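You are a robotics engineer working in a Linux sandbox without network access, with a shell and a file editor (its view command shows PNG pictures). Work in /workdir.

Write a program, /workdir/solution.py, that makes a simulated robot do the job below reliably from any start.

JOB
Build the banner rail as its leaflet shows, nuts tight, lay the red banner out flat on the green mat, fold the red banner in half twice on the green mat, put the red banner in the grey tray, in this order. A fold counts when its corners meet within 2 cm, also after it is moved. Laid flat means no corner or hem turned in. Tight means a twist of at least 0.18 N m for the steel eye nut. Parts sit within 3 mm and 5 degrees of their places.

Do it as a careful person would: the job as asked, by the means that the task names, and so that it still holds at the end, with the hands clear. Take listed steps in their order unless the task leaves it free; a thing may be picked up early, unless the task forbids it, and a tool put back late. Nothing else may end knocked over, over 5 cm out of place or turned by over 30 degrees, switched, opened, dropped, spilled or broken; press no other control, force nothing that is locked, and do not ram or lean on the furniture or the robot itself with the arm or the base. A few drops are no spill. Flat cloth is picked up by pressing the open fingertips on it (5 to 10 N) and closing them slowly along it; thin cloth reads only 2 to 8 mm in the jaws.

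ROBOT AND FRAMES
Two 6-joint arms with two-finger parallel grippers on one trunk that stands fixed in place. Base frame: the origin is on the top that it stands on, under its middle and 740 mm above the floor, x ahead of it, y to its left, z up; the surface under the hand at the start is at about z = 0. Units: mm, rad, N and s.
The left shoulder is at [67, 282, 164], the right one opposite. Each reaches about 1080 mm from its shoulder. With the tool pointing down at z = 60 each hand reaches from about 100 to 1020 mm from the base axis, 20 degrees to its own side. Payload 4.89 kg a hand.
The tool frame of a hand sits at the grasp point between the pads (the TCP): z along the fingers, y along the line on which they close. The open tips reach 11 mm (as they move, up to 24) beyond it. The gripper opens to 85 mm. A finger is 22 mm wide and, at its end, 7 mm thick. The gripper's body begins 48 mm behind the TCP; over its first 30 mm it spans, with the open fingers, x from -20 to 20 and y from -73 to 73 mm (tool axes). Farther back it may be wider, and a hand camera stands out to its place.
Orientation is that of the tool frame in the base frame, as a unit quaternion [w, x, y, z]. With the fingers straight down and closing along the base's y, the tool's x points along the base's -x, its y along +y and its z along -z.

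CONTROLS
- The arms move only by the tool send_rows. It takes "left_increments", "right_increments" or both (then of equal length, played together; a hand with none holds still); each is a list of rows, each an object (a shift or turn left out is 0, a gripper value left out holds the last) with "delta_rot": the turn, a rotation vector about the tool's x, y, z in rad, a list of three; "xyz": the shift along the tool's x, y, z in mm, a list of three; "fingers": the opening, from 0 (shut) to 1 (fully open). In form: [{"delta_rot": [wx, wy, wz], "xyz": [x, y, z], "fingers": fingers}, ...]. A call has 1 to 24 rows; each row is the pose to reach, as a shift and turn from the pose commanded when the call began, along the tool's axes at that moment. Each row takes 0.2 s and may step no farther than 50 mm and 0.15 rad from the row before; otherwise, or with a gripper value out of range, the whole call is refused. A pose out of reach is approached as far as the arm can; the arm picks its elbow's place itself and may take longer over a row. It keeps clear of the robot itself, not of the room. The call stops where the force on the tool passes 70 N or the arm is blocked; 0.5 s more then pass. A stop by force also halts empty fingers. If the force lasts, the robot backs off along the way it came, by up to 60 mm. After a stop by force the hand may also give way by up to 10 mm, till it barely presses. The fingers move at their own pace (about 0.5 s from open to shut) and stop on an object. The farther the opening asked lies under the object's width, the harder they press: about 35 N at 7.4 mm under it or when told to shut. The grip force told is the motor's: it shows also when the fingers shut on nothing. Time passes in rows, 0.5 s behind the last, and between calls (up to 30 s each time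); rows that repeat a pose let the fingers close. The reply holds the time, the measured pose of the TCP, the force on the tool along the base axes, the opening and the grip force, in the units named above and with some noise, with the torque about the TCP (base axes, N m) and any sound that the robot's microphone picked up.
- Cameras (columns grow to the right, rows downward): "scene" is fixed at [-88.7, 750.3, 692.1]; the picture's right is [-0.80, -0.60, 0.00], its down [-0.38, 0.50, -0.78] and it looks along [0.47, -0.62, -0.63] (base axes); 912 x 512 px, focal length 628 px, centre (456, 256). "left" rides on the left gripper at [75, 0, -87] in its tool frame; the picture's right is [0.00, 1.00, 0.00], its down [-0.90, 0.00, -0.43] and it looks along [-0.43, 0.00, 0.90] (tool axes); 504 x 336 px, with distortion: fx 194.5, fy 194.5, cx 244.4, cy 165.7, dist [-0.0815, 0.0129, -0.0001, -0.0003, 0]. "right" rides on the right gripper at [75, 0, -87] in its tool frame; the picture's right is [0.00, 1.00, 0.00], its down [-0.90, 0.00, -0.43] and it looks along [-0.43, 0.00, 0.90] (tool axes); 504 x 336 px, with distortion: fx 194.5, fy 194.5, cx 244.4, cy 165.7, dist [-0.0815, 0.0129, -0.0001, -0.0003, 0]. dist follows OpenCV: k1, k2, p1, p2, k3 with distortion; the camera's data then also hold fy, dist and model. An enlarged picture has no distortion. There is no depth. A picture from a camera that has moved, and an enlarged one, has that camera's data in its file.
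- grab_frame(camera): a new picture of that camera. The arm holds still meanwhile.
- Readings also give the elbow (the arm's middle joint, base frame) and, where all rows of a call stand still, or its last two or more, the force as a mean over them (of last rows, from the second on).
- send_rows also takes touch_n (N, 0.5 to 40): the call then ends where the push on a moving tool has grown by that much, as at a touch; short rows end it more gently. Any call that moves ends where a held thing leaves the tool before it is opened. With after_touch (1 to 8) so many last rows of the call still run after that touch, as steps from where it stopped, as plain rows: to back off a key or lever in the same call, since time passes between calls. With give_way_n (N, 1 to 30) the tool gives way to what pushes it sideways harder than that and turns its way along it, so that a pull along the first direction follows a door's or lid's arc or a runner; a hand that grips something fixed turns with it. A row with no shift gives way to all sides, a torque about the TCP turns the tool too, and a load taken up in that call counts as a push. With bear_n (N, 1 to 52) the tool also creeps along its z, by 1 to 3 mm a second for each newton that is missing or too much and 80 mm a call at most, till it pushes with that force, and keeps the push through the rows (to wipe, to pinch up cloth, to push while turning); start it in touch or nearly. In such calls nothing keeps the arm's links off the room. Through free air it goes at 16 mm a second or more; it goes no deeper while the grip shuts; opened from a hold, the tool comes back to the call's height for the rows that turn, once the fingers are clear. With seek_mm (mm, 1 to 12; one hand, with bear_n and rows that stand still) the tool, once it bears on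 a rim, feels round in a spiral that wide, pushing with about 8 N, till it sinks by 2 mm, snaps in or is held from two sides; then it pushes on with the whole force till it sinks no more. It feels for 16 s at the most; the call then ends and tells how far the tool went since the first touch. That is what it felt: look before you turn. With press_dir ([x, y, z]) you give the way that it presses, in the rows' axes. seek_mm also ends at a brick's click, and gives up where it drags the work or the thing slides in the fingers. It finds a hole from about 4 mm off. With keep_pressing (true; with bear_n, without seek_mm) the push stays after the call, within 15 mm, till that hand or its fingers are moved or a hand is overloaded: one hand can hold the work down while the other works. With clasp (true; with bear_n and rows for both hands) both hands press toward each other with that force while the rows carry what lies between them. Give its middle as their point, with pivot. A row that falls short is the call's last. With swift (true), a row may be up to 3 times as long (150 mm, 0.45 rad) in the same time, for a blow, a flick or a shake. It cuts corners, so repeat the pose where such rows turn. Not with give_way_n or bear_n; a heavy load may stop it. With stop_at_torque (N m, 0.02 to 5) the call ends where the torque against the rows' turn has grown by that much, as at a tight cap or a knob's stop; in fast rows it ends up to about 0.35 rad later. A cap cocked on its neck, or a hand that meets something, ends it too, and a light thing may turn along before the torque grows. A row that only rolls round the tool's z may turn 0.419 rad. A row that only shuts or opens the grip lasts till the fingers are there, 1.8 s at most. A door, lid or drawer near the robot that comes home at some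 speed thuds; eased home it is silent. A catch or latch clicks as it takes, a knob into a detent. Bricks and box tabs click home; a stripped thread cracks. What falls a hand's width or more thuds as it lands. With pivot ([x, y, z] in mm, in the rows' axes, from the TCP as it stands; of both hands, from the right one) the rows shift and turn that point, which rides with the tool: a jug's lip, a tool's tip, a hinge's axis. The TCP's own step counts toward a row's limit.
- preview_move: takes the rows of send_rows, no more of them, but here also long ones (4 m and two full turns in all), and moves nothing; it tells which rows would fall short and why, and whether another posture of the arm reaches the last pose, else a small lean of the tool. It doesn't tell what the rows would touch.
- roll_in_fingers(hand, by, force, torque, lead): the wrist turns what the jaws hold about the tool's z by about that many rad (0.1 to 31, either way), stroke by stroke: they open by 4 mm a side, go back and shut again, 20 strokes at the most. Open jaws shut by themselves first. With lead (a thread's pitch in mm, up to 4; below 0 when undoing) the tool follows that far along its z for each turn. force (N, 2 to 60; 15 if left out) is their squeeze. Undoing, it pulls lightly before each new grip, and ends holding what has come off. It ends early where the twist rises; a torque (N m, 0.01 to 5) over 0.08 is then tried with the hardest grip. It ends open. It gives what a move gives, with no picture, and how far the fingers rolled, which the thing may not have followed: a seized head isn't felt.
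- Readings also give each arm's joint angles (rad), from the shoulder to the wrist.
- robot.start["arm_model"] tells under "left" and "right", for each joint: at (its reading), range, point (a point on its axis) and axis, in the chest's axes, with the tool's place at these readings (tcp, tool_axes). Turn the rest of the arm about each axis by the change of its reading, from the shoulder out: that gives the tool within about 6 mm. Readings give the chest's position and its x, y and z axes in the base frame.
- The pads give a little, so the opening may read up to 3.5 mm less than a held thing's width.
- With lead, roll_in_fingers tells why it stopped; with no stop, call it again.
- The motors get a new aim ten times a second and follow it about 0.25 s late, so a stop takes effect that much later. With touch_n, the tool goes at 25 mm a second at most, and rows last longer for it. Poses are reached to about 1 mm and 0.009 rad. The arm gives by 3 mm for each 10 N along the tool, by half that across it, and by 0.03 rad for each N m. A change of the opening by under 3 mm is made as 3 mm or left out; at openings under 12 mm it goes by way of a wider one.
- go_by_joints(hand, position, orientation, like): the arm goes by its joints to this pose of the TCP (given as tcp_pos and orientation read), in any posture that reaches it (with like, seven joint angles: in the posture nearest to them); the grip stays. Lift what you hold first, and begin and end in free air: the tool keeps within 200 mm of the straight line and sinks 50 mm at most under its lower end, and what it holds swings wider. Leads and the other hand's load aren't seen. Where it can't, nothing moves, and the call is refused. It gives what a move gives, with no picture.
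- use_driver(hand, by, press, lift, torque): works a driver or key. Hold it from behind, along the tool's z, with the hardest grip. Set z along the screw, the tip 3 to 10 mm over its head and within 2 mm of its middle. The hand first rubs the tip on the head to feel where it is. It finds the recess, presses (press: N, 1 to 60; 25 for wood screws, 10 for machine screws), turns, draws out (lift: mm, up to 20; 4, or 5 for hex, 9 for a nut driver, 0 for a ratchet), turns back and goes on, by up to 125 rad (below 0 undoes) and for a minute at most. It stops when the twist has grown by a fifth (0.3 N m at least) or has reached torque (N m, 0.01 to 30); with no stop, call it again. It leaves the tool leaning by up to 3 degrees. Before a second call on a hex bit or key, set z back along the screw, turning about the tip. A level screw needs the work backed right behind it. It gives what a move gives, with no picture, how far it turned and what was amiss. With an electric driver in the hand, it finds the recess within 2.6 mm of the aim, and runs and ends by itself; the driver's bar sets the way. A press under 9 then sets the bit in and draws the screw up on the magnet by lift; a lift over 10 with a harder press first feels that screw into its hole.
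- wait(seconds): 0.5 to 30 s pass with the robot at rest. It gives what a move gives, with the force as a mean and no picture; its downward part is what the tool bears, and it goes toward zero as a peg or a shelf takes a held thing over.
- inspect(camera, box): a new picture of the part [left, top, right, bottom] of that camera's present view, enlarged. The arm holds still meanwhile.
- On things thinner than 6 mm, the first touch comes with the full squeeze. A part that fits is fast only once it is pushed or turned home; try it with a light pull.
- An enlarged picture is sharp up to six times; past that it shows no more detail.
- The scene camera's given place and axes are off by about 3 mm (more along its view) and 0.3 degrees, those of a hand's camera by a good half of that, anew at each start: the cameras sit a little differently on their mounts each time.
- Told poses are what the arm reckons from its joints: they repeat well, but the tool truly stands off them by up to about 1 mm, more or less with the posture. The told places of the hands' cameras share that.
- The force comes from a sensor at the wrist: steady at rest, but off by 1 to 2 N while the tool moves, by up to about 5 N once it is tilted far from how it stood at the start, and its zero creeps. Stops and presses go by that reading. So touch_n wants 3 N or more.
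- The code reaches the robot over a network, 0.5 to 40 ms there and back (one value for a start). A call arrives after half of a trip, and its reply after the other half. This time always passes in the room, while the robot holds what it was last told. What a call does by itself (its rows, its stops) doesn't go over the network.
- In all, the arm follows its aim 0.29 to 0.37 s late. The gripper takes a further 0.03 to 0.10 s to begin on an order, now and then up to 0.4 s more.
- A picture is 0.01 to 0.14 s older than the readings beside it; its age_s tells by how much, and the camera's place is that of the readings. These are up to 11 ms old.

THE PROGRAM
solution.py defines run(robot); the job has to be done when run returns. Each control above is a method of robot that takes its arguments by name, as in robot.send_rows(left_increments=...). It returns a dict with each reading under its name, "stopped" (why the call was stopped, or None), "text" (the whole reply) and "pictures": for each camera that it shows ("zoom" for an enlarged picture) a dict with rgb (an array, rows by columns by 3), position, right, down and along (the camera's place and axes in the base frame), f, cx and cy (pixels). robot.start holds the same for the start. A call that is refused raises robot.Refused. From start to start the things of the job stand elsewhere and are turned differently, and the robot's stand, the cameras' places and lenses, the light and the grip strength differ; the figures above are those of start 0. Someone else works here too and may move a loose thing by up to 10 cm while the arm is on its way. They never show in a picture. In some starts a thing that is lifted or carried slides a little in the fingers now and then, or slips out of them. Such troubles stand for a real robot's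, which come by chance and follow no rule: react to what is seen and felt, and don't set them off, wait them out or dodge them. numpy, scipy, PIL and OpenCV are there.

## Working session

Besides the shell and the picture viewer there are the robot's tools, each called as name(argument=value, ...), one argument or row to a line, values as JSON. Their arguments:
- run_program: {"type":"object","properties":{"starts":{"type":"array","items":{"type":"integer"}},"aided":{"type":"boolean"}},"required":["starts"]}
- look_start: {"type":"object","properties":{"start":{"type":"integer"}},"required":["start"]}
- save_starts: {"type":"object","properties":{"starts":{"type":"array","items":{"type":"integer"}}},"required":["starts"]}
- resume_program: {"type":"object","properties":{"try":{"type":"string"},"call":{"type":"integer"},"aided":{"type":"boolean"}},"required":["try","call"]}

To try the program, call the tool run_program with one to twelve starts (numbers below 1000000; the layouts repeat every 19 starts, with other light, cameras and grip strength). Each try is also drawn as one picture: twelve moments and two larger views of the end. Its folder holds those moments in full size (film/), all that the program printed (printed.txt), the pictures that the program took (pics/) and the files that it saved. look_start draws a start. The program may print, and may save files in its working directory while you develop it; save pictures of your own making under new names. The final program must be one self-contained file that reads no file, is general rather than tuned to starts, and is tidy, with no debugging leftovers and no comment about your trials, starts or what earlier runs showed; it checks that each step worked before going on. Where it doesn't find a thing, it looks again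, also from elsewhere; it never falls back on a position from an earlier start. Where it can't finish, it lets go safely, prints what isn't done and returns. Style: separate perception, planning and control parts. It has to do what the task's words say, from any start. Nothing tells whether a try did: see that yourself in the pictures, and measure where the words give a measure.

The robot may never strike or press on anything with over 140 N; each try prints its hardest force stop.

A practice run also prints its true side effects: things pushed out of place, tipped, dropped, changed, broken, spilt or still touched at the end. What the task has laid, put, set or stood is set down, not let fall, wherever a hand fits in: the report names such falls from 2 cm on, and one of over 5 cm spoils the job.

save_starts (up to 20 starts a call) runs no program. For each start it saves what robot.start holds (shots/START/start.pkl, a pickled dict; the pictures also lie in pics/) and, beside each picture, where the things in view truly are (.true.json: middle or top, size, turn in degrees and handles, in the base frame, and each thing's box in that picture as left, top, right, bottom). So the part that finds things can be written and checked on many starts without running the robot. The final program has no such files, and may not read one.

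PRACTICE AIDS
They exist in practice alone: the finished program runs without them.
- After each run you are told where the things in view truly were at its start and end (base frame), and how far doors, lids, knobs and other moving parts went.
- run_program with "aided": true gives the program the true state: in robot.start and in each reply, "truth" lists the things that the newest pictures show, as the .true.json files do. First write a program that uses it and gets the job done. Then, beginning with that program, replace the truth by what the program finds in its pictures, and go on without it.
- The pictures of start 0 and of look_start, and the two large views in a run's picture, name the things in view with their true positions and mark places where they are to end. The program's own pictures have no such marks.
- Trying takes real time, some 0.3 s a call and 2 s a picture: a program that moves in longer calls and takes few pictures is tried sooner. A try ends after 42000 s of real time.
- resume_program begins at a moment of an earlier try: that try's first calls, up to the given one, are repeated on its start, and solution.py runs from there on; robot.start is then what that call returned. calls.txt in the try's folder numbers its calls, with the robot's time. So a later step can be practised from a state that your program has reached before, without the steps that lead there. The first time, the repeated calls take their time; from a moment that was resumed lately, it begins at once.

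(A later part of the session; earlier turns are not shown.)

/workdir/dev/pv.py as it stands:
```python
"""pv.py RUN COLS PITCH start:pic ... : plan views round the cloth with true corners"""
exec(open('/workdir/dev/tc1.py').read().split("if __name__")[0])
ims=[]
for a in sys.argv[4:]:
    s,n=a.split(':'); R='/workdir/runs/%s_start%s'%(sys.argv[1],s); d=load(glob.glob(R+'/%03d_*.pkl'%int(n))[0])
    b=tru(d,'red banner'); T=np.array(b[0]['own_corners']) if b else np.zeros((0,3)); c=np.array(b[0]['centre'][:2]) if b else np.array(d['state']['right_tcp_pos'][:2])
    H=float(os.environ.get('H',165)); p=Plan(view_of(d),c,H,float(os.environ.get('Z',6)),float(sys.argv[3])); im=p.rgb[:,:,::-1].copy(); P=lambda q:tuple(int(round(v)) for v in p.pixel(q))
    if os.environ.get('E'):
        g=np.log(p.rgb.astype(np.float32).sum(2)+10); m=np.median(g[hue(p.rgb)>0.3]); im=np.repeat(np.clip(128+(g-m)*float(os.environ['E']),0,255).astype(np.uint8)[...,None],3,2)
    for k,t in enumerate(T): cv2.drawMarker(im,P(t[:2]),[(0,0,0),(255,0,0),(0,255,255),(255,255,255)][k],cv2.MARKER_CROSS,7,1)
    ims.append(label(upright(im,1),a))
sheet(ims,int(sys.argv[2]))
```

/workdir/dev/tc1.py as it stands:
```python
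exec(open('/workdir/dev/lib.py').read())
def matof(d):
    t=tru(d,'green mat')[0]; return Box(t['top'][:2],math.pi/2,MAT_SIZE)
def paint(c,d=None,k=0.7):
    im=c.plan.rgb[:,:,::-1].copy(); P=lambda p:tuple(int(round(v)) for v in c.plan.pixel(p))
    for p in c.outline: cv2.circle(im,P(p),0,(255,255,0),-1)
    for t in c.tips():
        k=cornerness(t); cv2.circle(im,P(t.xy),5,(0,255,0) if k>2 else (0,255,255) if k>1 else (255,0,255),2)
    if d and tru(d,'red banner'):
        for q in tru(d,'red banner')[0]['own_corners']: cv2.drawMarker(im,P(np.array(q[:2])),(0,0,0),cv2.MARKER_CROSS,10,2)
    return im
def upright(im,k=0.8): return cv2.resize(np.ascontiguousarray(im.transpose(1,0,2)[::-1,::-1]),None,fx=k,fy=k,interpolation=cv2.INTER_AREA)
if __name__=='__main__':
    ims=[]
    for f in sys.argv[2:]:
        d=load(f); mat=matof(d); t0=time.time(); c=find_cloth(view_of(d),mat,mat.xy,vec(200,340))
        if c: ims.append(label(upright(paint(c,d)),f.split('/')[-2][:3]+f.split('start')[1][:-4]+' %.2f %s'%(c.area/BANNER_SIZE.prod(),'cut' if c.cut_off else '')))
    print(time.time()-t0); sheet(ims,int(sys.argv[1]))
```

View /workdir/view/a.png

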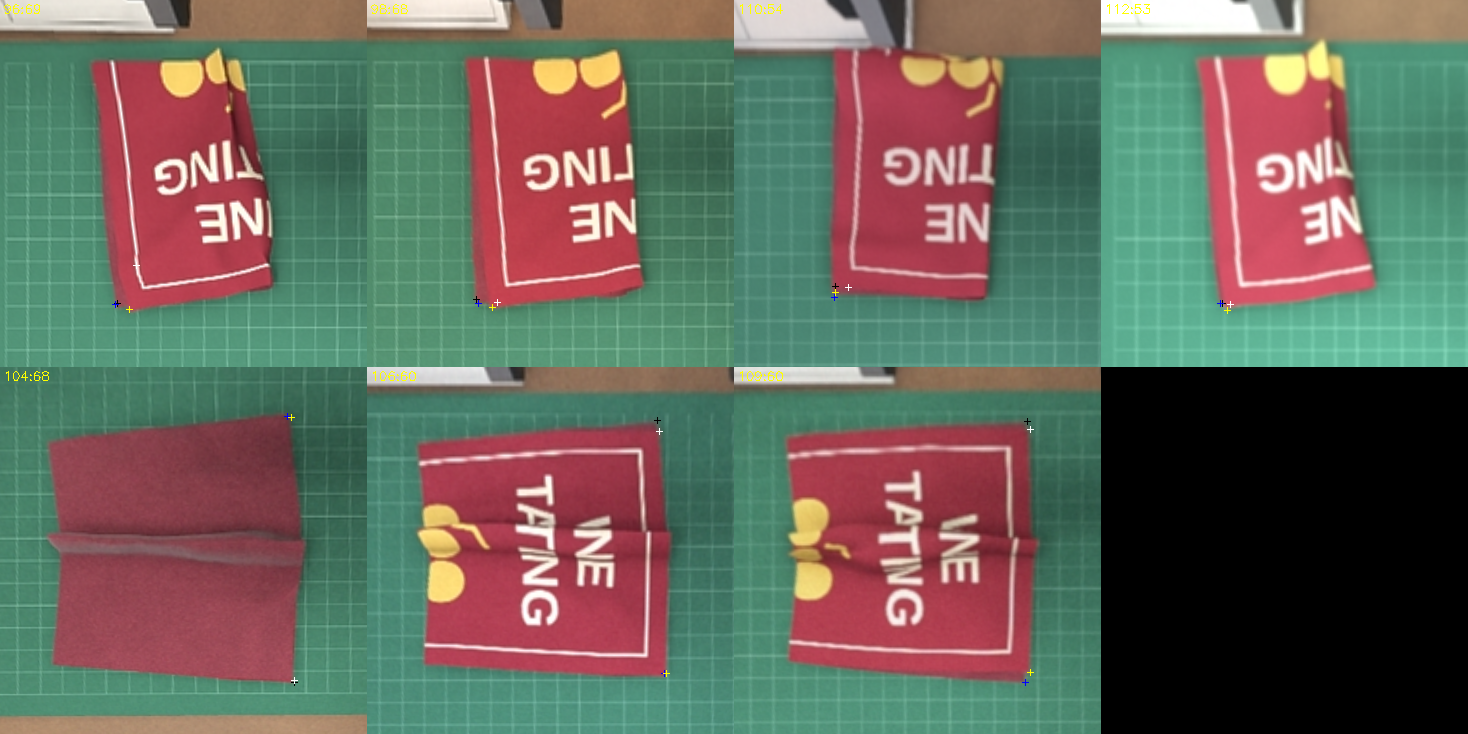

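```bash
cd /workdir && for s in 97 100 102 113 112 98 109; do echo "=== $s"; grep -E "pic .*survey|= sheet|C survey|= STEP|= (STR|SCR|HEM|COR|FLAT)" runs/036_start$s/log.txt | awk '/pic/{p=substr($3,1,3)} /C survey/{c=$3" "$4" "$5" "$6} /STEP/{a=$NF} /sheet/{split(a,q,"/"); if(q[1]>0.85) print p,a,$4,"g"$6,"d"$8,"sk"$10,c; ok=(q[1]>0.85)} /= (STR|SCR|HEM|COR|FLAT)/{if(ok)print "      ->",$2; ok=0}' | sed 's/\.[0-9]\([,)]\)/\1/g' | paste -sd' ' | sed 's/ \([0-9][0-9][0-9] [01]\.\)/\n\1/g; s/  */ /g'; done
```

```text
=== 97
048 0.86/o0.86 (382,291,400,231) g(3,2,4,4) d(84,3,28,95) sk0 (346,-334,4) (516,-249,4) (492,117,4) (223,79,4) -> HEM-1
050 1.00/o0.99 (431,277,428,275) g(4,1,1,35) d(26,2,6,23) sk12 (254,-270,4) (494,-234,4) (527,166,4) (255,158,4) -> HEM-1
052 0.99/o0.97 (432,278,423,268) g(4,1,1,36) d(24,2,13,21) sk8 (254,-268,4) (494,-234,4) (527,167,4) (256,158,4) -> HEM-1
054 1.01/o0.99 (429,277,436,279) g(3,2,3,36) d(26,2,3,24) sk0 (256,-268,4) (493,-231,4) (527,168,4) (253,168,4) -> COR
060 0.97/o0.96 (431,280,421,262) g(5,2,1,36) d(24,2,17,22) sk6 (256,-268,4) (493,-231,4) (526,166,4) (252,152,4) -> COR
066 0.97/o0.96 (433,278,409,266) g(8,2,0,3) d(9,3,21,2) sk5 (518,171,4) (258,148,13) (256,-261,4) (527,-263,4)
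=== 100
073 0.99/o0.96 (428,269,433,278) g(3,2,0,3) d(5,15,10,4) sk26 (517,-271,4) (250,-253,5) (272,180,4) (504,133,25)
075 0.98/o0.96 (428,268,431,277) g(4,3,0,2) d(6,14,10,3) sk25 (517,-271,4) (249,-253,4) (272,180,4) (504,133,25) -> STR
077 1.00/o1.00 (429,276,432,278) g(1,2,0,3) d(5,9,8,4) sk8 (521,-273,4) (247,-268,4) (258,165,4) (500,128,24) -> STR
079 1.01/o0.99 (435,276,430,275) g(17,1,1,2) d(6,7,6,3) sk0 (524,-271,4) (249,-266,4) (259,166,4) (501,130,22) -> STR
081 1.01/o1.00 (434,276,433,277) g(17,2,1,1) d(4,6,6,3) sk3 (521,-273,4) (246,-266,4) (257,168,4) (500,129,22) -> SCR
=== 102
080 0.94/o0.94 (432,269,410,267) g(10,0,7,3) d(18,3,10,15) sk12 (514,-275,4) (269,-261,4) (262,157,4) (525,137,4)
082 0.96/o0.95 (432,263,426,271) g(11,2,10,2) d(12,2,11,17) sk1 (506,-283,4) (253,-268,4) (261,158,4) (528,129,4) -> SCR
084 0.96/o0.96 (439,254,427,273) g(10,0,5,3) d(6,2,6,14) sk18 (546,-287,4) (287,-279,4) (284,151,4) (547,125,1) -> SCR
088 0.94/o0.94 (438,249,422,271) g(8,0,5,3) d(9,3,5,13) sk27 (565,-290,1) (305,-284,4) (295,143,4) (549,123,1) -> STR
=== 113
094 0.99/o0.96 (434,276,420,277) g(1,26,1,0) d(7,14,23,3) sk11 (527,171,6) (295,120,4) (259,-260,9) (526,-258,12)
096 1.02/o1.00 (438,274,434,279) g(1,25,1,1) d(3,10,13,3) sk1 (539,155,6) (303,111,4) (275,-285,9) (549,-280,10) -> SCR
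098 0.92/o0.91 (441,269,368,281) g(1,1,1,2) d(16,5,93,2) sk75 (525,210,1) (266,137,4) (268,-219,8) (539,-220,10) -> COR
104 0.96/o0.94 (450,274,385,283) g(0,1,3,1) d(7,28,75,2) sk60 (529,169,6) (306,87,15) (257,-262,4) (526,-263,10) -> HEM+1
106 1.00/o0.96 (433,277,429,277) g(2,33,2,1) d(5,20,19,3) sk0 (519,151,6) (285,114,5) (245,-276,4) (517,-279,8) -> HEM+1
108 1.01/o0.98 (435,277,430,277) g(2,32,3,3) d(10,21,20,3) sk16 (520,162,5) (284,115,6) (247,-275,4) (516,-267,5)
=== 112
045 0.98/o0.97 (434,276,416,270) g(3,1,2,2) d(8,3,8,3) sk7 (540,168,4) (271,166,4) (256,-251,6) (523,-269,4)
047 0.99/o0.97 (432,279,420,269) g(3,1,1,2) d(9,3,12,3) sk4 (540,168,4) (269,167,4) (255,-254,4) (523,-269,4) -> STR
049 1.01/o1.00 (431,275,440,273) g(3,0,1,2) d(3,6,9,2) sk4 (531,167,4) (256,178,4) (232,-255,4) (508,-269,4) -> FLAT
059 0.96/o0.95 (409,276,430,275) g(10,43,5,2) d(5,34,28,2) sk4 (511,118,5) (298,157,4) (254,-242,4) (522,-243,4) -> HEM+1
061 0.93/o0.91 (384,250,441,289) g(9,3,4,2) d(62,6,15,2) sk10 (482,92,4) (270,163,25) (250,-257,4) (521,-243,4) -> HEM-1
063 0.99/o0.97 (440,271,424,275) g(0,9,2,3) d(8,17,13,3) sk31 (508,178,4) (274,149,4) (256,-266,4) (530,-251,4)
065 1.00/o0.98 (441,275,426,276) g(5,2,1,3) d(4,25,29,2) sk17 (504,182,4) (270,148,4) (253,-263,4) (529,-250,4)
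=== 98
060 0.98/o0.97 (436,281,415,267) g(2,0,1,1) d(10,2,11,2) sk13 (472,119,5) (202,101,4) (206,-316,5) (473,-315,4)
062 0.98/o0.97 (436,281,415,267) g(2,0,2,1) d(10,2,11,1) sk11 (472,119,5) (201,102,4) (206,-316,5) (474,-315,4) -> STR
064 1.02/o0.99 (436,277,436,274) g(2,1,0,1) d(4,2,5,2) sk7 (477,117,6) (202,122,4) (191,-314,4) (466,-316,4) -> FLAT
=== 109
052 0.99/o0.98 (439,277,413,274) g(1,0,0,2) d(7,4,10,9) sk9 (477,117,4) (206,111,5) (200,-294,4) (474,-319,4)
054 0.99/o0.97 (438,274,422,273) g(1,1,0,2) d(4,3,6,11) sk6 (477,110,4) (204,111,6) (196,-297,4) (468,-325,4) -> STR
056 1.00/o0.99 (436,278,428,271) g(1,1,1,2) d(5,2,6,7) sk5 (473,106,4) (199,110,6) (188,-309,4) (462,-329,4) -> FLAT
071 0.98/o0.96 (439,278,406,276) g(1,0,1,5) d(9,5,7,8) sk10 (477,118,8) (208,109,8) (206,-288,11) (474,-315,4)
```

```bash
cd /workdir && H=250 python dev/pv.py 036 4 1.35 97:50 97:66 100:73 100:81 102:82 102:88 113:94 113:98 112:59 112:65 109:52 109:56
```

```text
(no output)
```

View /workdir/view/a.png

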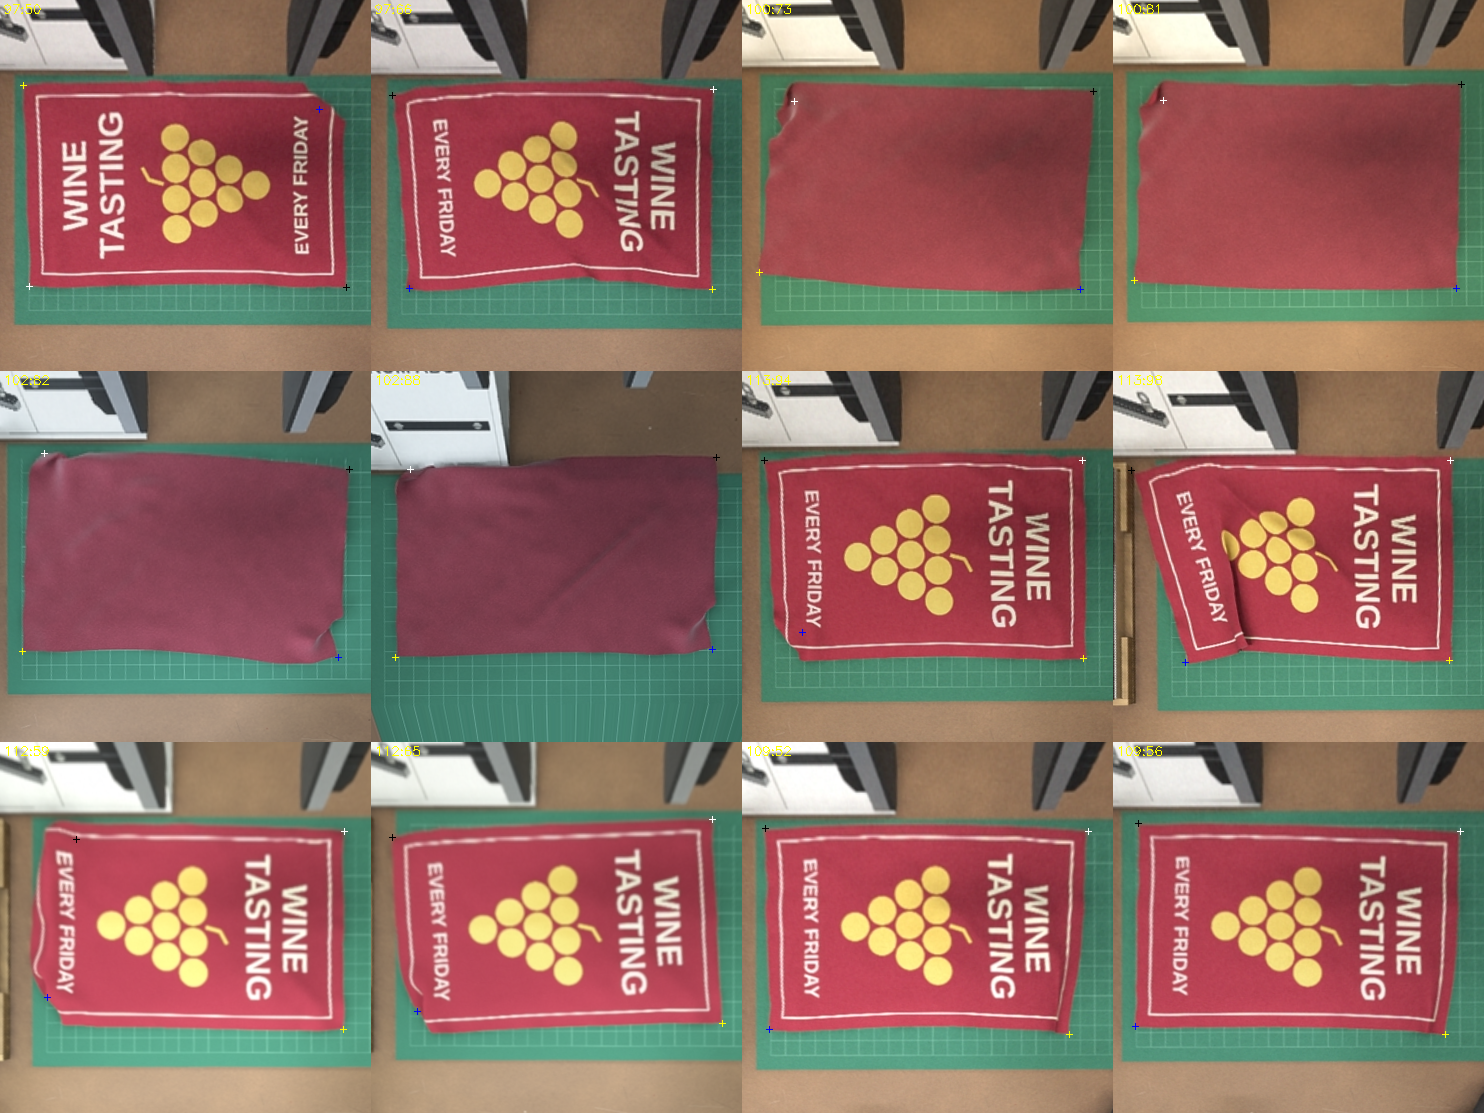

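```bash
cd /workdir && f(){ sed 's/ T-\?[0-9.]* j-\?[0-9.]*//g; s/\.[0-9]\([,)]\)/\1/g' | cut -c1-170; }; echo 113; awk '$1==377{p=1} $1==389{exit} p' runs/036_start113/log.txt | f; echo 102; awk '$1==401{p=1} $1==429{exit} p' runs/036_start102/log.txt | grep -v "look_over\|come_\|pic 0" | f;  echo 104; awk '$1==339{p=1} $1==352{exit} p' runs/036_start104/log.txt | grep -v "look_over\|come_\|pic 0" | f
```

```text
113
377 592.5 look_over<survey  l(401,336,280) F(0,0,0) w44.0 r(351,-102,370) F(-0,-0,-0) w44.0 
378   pic 096_survey
   C survey (539,155,6) (303,111,4) (275,-285,9) (549,-280,10) open 1.0 top 11.0
   = STEP survey area 1.02/o1.00
   = sheet sides (438,274,434,279) gaps (1,25,1,1) dents (3,10,13,3) skew 1 (541,154) (267,145) (275,-288) (554,-283)
   = SCR
   = slide l(334,107)+(-121,-3)
379 594.7 come_over<come_down  l(334,107,101) F(-0,0,0) w30.0 r(401,-543,279) F(-0,0,1) w30.0 
380   pic 097_expect_unmoved
381 596.0 come_down<slide  l(334,108,31) F(-0,-0,0) w30.0 
382 599.9 press<slide bear_n=8 l(214,103,27) F(2,0,8) w30.0 
383 601.0 rise<slide  l(214,104,67) F(0,0,-0) w30.0 
   = slide l(375,113)+(126,4)
384 602.4 come_over<come_down  l(376,114,102) F(-0,0,0) w30.0 r(401,-543,279) F(-0,0,0) w30.0 
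385 603.7 come_down<slide  l(375,114,32) F(-0,0,0) w30.0 
386 607.6 press<slide bear_n=8 l(501,117,27) F(-3,-0,8) w30.0 
387 608.6 rise<slide  l(501,117,67) F(0,0,0) w30.0 
388 610.7 look_over<survey  l(402,336,280) F(0,0,-0) w44.0 r(351,-102,369) F(-0,-0,0) w44.0 
102
   C survey (506,-283,4) (253,-268,4) (261,158,4) (528,129,4) open 0.95 top 17.0
   = STEP survey area 0.96/o0.95
   = sheet sides (432,263,426,271) gaps (11,2,10,2) dents (12,2,11,17) skew 1 (534,148) (271,159) (244,-267) (514,-284)
   = SCR
   = slide l(492,104)+(3,67)
406 646.9 press<slide bear_n=8 l(496,172,29) F(-0,-2,7) w30.1 
407 648.0 rise<slide  l(496,173,68) F(0,0,-0) w30.1 
   = slide l(485,-169)+(-3,-72)
410 654.6 press<slide bear_n=8 l(482,-242,28) F(0,2,7) w30.4 
411 655.6 rise<slide  l(481,-242,66) F(0,0,-0) w30.1 
   C survey (546,-287,4) (287,-279,4) (284,151,4) (547,125,1) open 0.96 top 17.0
   = STEP survey area 0.96/o0.96
   = sheet sides (439,254,427,273) gaps (10,0,5,3) dents (6,2,6,14) skew 18 (544,146) (290,151) (281,-276) (554,-292)
   = SCR
   = slide l(505,102)+(-1,70)
418 667.5 press<slide bear_n=8 l(504,171,28) F(0,-2,7) w30.1 
419 668.6 rise<slide  l(504,172,67) F(0,0,-0) w30.1 
   = slide l(516,-176)+(1,-75)
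422 675.2 press<slide bear_n=8 l(519,-250,27) F(-0,2,8) w30.4 
423 676.2 rise<slide  l(518,-250,66) F(-0,0,-0) w30.1 
104
   C survey (259,154,4) (504,140,4) (524,-275,4) (254,-262,4) open 0.95 top 19.0
   = STEP survey area 0.96/o0.95
   = sheet sides (427,259,409,281) gaps (13,4,1,2) dents (16,12,13,3) skew 6 (529,156) (270,151) (258,-258) (540,-271)
   = SCR
   = slide l(490,106)+(-1,66)
344 546.8 press<slide bear_n=8 l(490,171,27) F(-0,-2,6) w30.4 
345 547.9 rise<slide  l(491,171,66) F(0,0,-1) w30.0 
   = slide l(502,-160)+(1,-71)
348 554.4 press<slide bear_n=8 l(505,-231,27) F(-0,2,7) w30.4 
349 555.5 rise<slide  l(504,-231,66) F(0,-0,-0) w30.0 
```

```bash
cd /workdir
for s in 100 102 106 113 97; do echo "== $s"; awk '/= RAIL/{p=1} p' runs/036_start$s/log.txt | grep -E "pic .*(survey|look_from)|= (COR|OPP|NOOPP|NXT|NONXT|pinch|tips)" | sed 's/\.[0-9]\([,)]\)/\1/g; s/^[0-9]* *pic //; s/   = //; s/_look_from_left/L/; s/_survey/S/; s/ yaw[-0-9.]*//' | head -42 | tr '\n' ' ' | sed 's/ \([0-9]*S\)/\n\1/g' | cut -c1-420; echo; done
```

```text
== 100
050S pinch [r (257,-145) in78] COR 052L tips (464,-220) k2.4 d167 (341,-220) k2.4 d143 (322,-85) k0.8 d270 (354,-35) k-2.0 d314 (410,43) k-2.2 d393 (457,-25) k-3.0 d335 pinch [l (402,3) in-111] OPP 054L tips (348,30) k4.4 d340 (522,-279) k2.5 d31 (448,133) k2.2 d413 (372,-279) k2.0 d119 (524,-105) k-3.0 d176 (524,-61) k-3.0 d220 (524,98) k-3.0 d378 NONXT
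055S pinch [r (382,-236) in85] COR 057L tips (501,-220) k2.3 d190 (267,-220) k1.2 d174 (355,72) k-1.0 d420 pinch [l (354,32) in-99] OPP 059L tips (327,-202) k4.4 d181 (522,-286) k-0.5 d33 (498,-315) k-1.0 d40 (524,-104) k-1.0 d175 (524,-60) k-1.0 d219 (523,99) k-1.0 d378 (375,-81) k-1.0 d227 (514,136) k-2.0 d414 NONXT
060S pinch [r (364,-179) in61] COR 062L tips (338,-220) k1.8 d144 (335,-18) k1.5 d332 (457,-220) k0.1 d164 (430,-41) k-0.3 d313 (315,-74) k-1.0 d281 pinch [l (375,-26) in1] OPP 064L tips (354,-268) k1.9 d138 (395,85) k0.9 d367 (339,0) k0.4 d309 (521,-283) k-0.2 d34 (454,63) k-0.5 d334 NONXT
065S pinch [r (389,-237) in77] COR 067L tips (312,-220) k2.4 d152 (281,-81) k0.9 d284 (413,9) k0.9 d360 (433,-72) k-0.9 d285 (454,-219) k-1.0 d162 (362,16) k-1.0 d364 (321,-3) k-1.0 d348 pinch [l (414,-31) in-77] OPP 069L tips (319,103) k2.0 d385 (521,-237) k0.0 d30 (453,123) k-0.1 d367 (412,-232) k-0.3 d80 (474,-256) k-1.0 d24 pinch [l (338,66) in-76] NXT0
071S 

== 102
057S pinch [r (265,-112) in37] COR 059L tips (437,18) k2.8 d371 (431,-219) k1.8 d152 (288,-219) k0.8 d164 (266,-137) k0.1 d239 (363,16) k-0.2 d363 pinch [l (416,-17) in-108] OPP 061L tips (251,-26) k3.8 d337 (488,138) k3.2 d401 (528,-276) k-1.7 d38 (528,-99) k-2.0 d166 (526,-58) k-2.0 d207 (477,-267) k-2.5 d18 (491,-289) k-3.0 d28 NONXT
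062S
063S
064S pinch [r (492,85) in-67] COR 066L tips (369,97) k2.4 d443 (505,11) k1.8 d382 (457,-219) k0.5 d164 (336,-219) k-0.2 d144 (295,-54) k-1.0 d304 pinch [l (358,57) in-119] OPP 068L tips (523,143) k1.0 d445 (525,95) k-0.2 d397 (318,-6) k-1.7 d342 (478,-295) k-2.0 d16 (518,-310) k-3.0 d28 NONXT
069S pinch [r (514,114) in-93] COR 071L tips (294,103) k1.4 d455 (308,-219) k0.6 d154 (437,8) k-0.5 d361 (431,-219) k-1.7 d152 pinch [l (324,75) in-30] OPP 073L tips (294,8) k3.9 d367 (262,-239) k2.2 d238 (475,134) k1.7 d435 (486,-319) k-1.0 d22 (523,-317) k-2.0 d36 NONXT
074S pinch [r (312,-243) in66] COR 076L tips (361,-219) k2.4 d140 (504,-219) k1.6 d192 (320,24) k-0.0 d375 (405,78) k-0.6 d425 pinch [l (418,39) in-60] OPP 078L tips (310,-187) k4.4 d210 (256,7) k2.4 d382 (512,-289) k1.0 d21 (484,172) k0.7 d465 pinch [l (288,-18) in-52] 

== 106
041S pinch [r (387,-104) in-16] COR 043L tips (491,-220) k1.4 d185 (423,114) k0.2 d464 (338,-220) k0.1 d143 pinch [l (411,75) in-119] OPP 045L tips (284,-172) k4.4 d242 (341,58) k2.5 d388 (520,-320) k-1.4 d36 (512,139) k-2.6 d439 NONXT
046S pinch [r (318,-152) in58] COR 048L tips (370,104) k4.3 d451 (449,-220) k0.7 d161 (316,-220) k0.5 d150 (303,80) k-0.9 d433 pinch [l (375,63) in-70] OPP 050L tips (251,-5) k4.4 d378 (291,-211) k2.4 d217 (514,-314) k-0.2 d30 (506,-235) k-3.0 d65 (498,128) k-3.0 d427 pinch [l (281,-32) in-55] NXT0
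052S
054S
056S pinch [l (521,-46) in-90] [r (264,-44) in90 yaw-0.01]
058S
060S pinch [r (292,-98) in89] COR 062L tips (325,-220) k2.0 d147 (404,-59) k0.3 d293 (466,-220) k-0.2 d170 (458,-94) k-0.8 d271 pinch [l (387,-96) in-126] OPP 064L tips (323,-64) k4.4 d221 (524,95) k-0.7 d306 (492,-227) k-2.2 d20 (522,-212) k-3.0 d33 NONXT
065S pinch [r (360,-59) in49] COR 067L tips (475,-220) k2.5 d175 (313,-220) k-0.2 d151 (409,96) k-1.0 d445 (276,-142) k-1.4 d231 (348,59) k-2.0 d407 (318,-33) k-3.0 d320 (310,-52) k-3.0 d303 pinch [l (413,55) in-71] 

== 113
081S
082S
083S pinch [r (465,19) in-33] COR 085L tips (479,-222) k1.0 d177 (332,-222) k-0.2 d145 (455,40) k-0.6 d399 (328,-173) k-2.0 d188 (382,-60) k-2.0 d291 (525,-118) k-2.5 d281 pinch [l (438,3) in-126] OPP 087L tips (294,-212) k4.4 d207 (339,15) k2.5 d328 (506,115) k-1.0 d390 (478,-304) k-2.2 d33 (497,-311) k-3.0 d38 (525,-268) k-3.0 d35 (525,-106) k-3.0 d171 (525,-66) k-3.0 d211 NONXT
088S pinch [r (329,-191) in60] COR 090L tips (359,110) k3.8 d459 (322,-222) k1.7 d148 (441,-222) k-0.5 d156 (472,-84) k-2.0 d286 (320,86) k-3.0 d439 pinch [l (372,71) in-59] OPP 092L tips (257,-18) k4.3 d368 (301,-219) k2.4 d207 (470,140) k1.8 d442 (505,-322) k-2.1 d26 (522,-296) k-3.0 d31 pinch [l (287,-46) in-57] NXT0
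094S
096S
098S pinch [r (275,-181) in89] COR 100L tips (409,94) k4.4 d445 (287,-123) k0.3 d246 (333,-222) k-0.1 d145 (456,-222) k-1.2 d163 (304,19) k-1.4 d375 (460,-18) k-1.8 d344 (348,62) k-2.0 d412 pinch [l (419,54) in-64] OPP 102L tips (465,144) k3.0 d449 (294,-214) k2.4 d216 (264,-32) k1.2 d354 (509,-322) k-1.0 d27 pinch [l (293,-60) in-55] NXT0
104S pinch [l (523,128) in-84] [r (524,-225) in86 yaw-0.07]
106S pinch [l (511,111) in-92] [r (511,-240) in92 yaw0.03]
108S pinch [l (511,123) in-90] [r (515,-227) in96 yaw0.11] 

== 97
040S pinch [r (370,-42) in-40] COR 042L tips (346,-156) k1.1 d198 (372,-219) k0.9 d140 (462,-219) k0.4 d168 (461,-119) k-0.1 d249 NOOPP
043S pinch [r (455,-161) in-86] COR 045L tips (469,3) k4.4 d365 (309,-219) k1.4 d152 (269,61) k-0.3 d419 (453,-203) k-1.0 d175 (318,62) k-2.0 d412 pinch [l (447,-31) in-109] OPP 047L tips (221,78) k4.4 d423 (493,117) k4.3 d367 (344,-335) k3.9 d169 (499,-280) k-3.0 d33 NONXT
048S pinch [l (235,39) in-85] [r (333,-295) in121 yaw0.53]
050S pinch [l (263,116) in-90] [r (263,-231) in90 yaw-0.00]
052S pinch [l (264,116) in-90] [r (263,-229) in89 yaw-0.02]
054S pinch [r (263,-226) in91] COR 056L tips (392,117) k4.4 d464 (458,-219) k2.4 d165 (298,-219) k0.2 d157 (324,74) k-2.0 d423 (280,-116) k-3.0 d251 pinch [l (405,78) in-59] OPP 058L tips (243,-9) k4.4 d381 (302,-216) k1.9 d206 (469,145) k-0.8 d445 (504,-319) k-2.4 d25 pinch [l (273,-36) in-54] NXT0
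060S pinch [r (524,126) in-91] COR 062L tips (418,108) k2.3 d457 (464,-219) k0.4 d169 (346,-219) k0.2 d142 (478,67) k0.2 d428 (315,-19) k-0.4 d333 (470,-117) k-3.0 d254 pinch [l (400,72) in-128] OPP 064L tips (272,12) k4.2 d379 (499,-319) k-2.0 d24 (506,155) k-2.0 d454 
```

```bash
cd /workdir && H=270 python dev/pv.py 036 6 2.2 100:50 100:52 100:54 100:55 100:57 100:59 100:60 100:62 100:64 100:65 100:67 100:69 102:57 102:59 102:61 102:64 102:66 102:68 102:69 102:71 102:73 102:74 102:76 102:78
```

```text
(no output)
```

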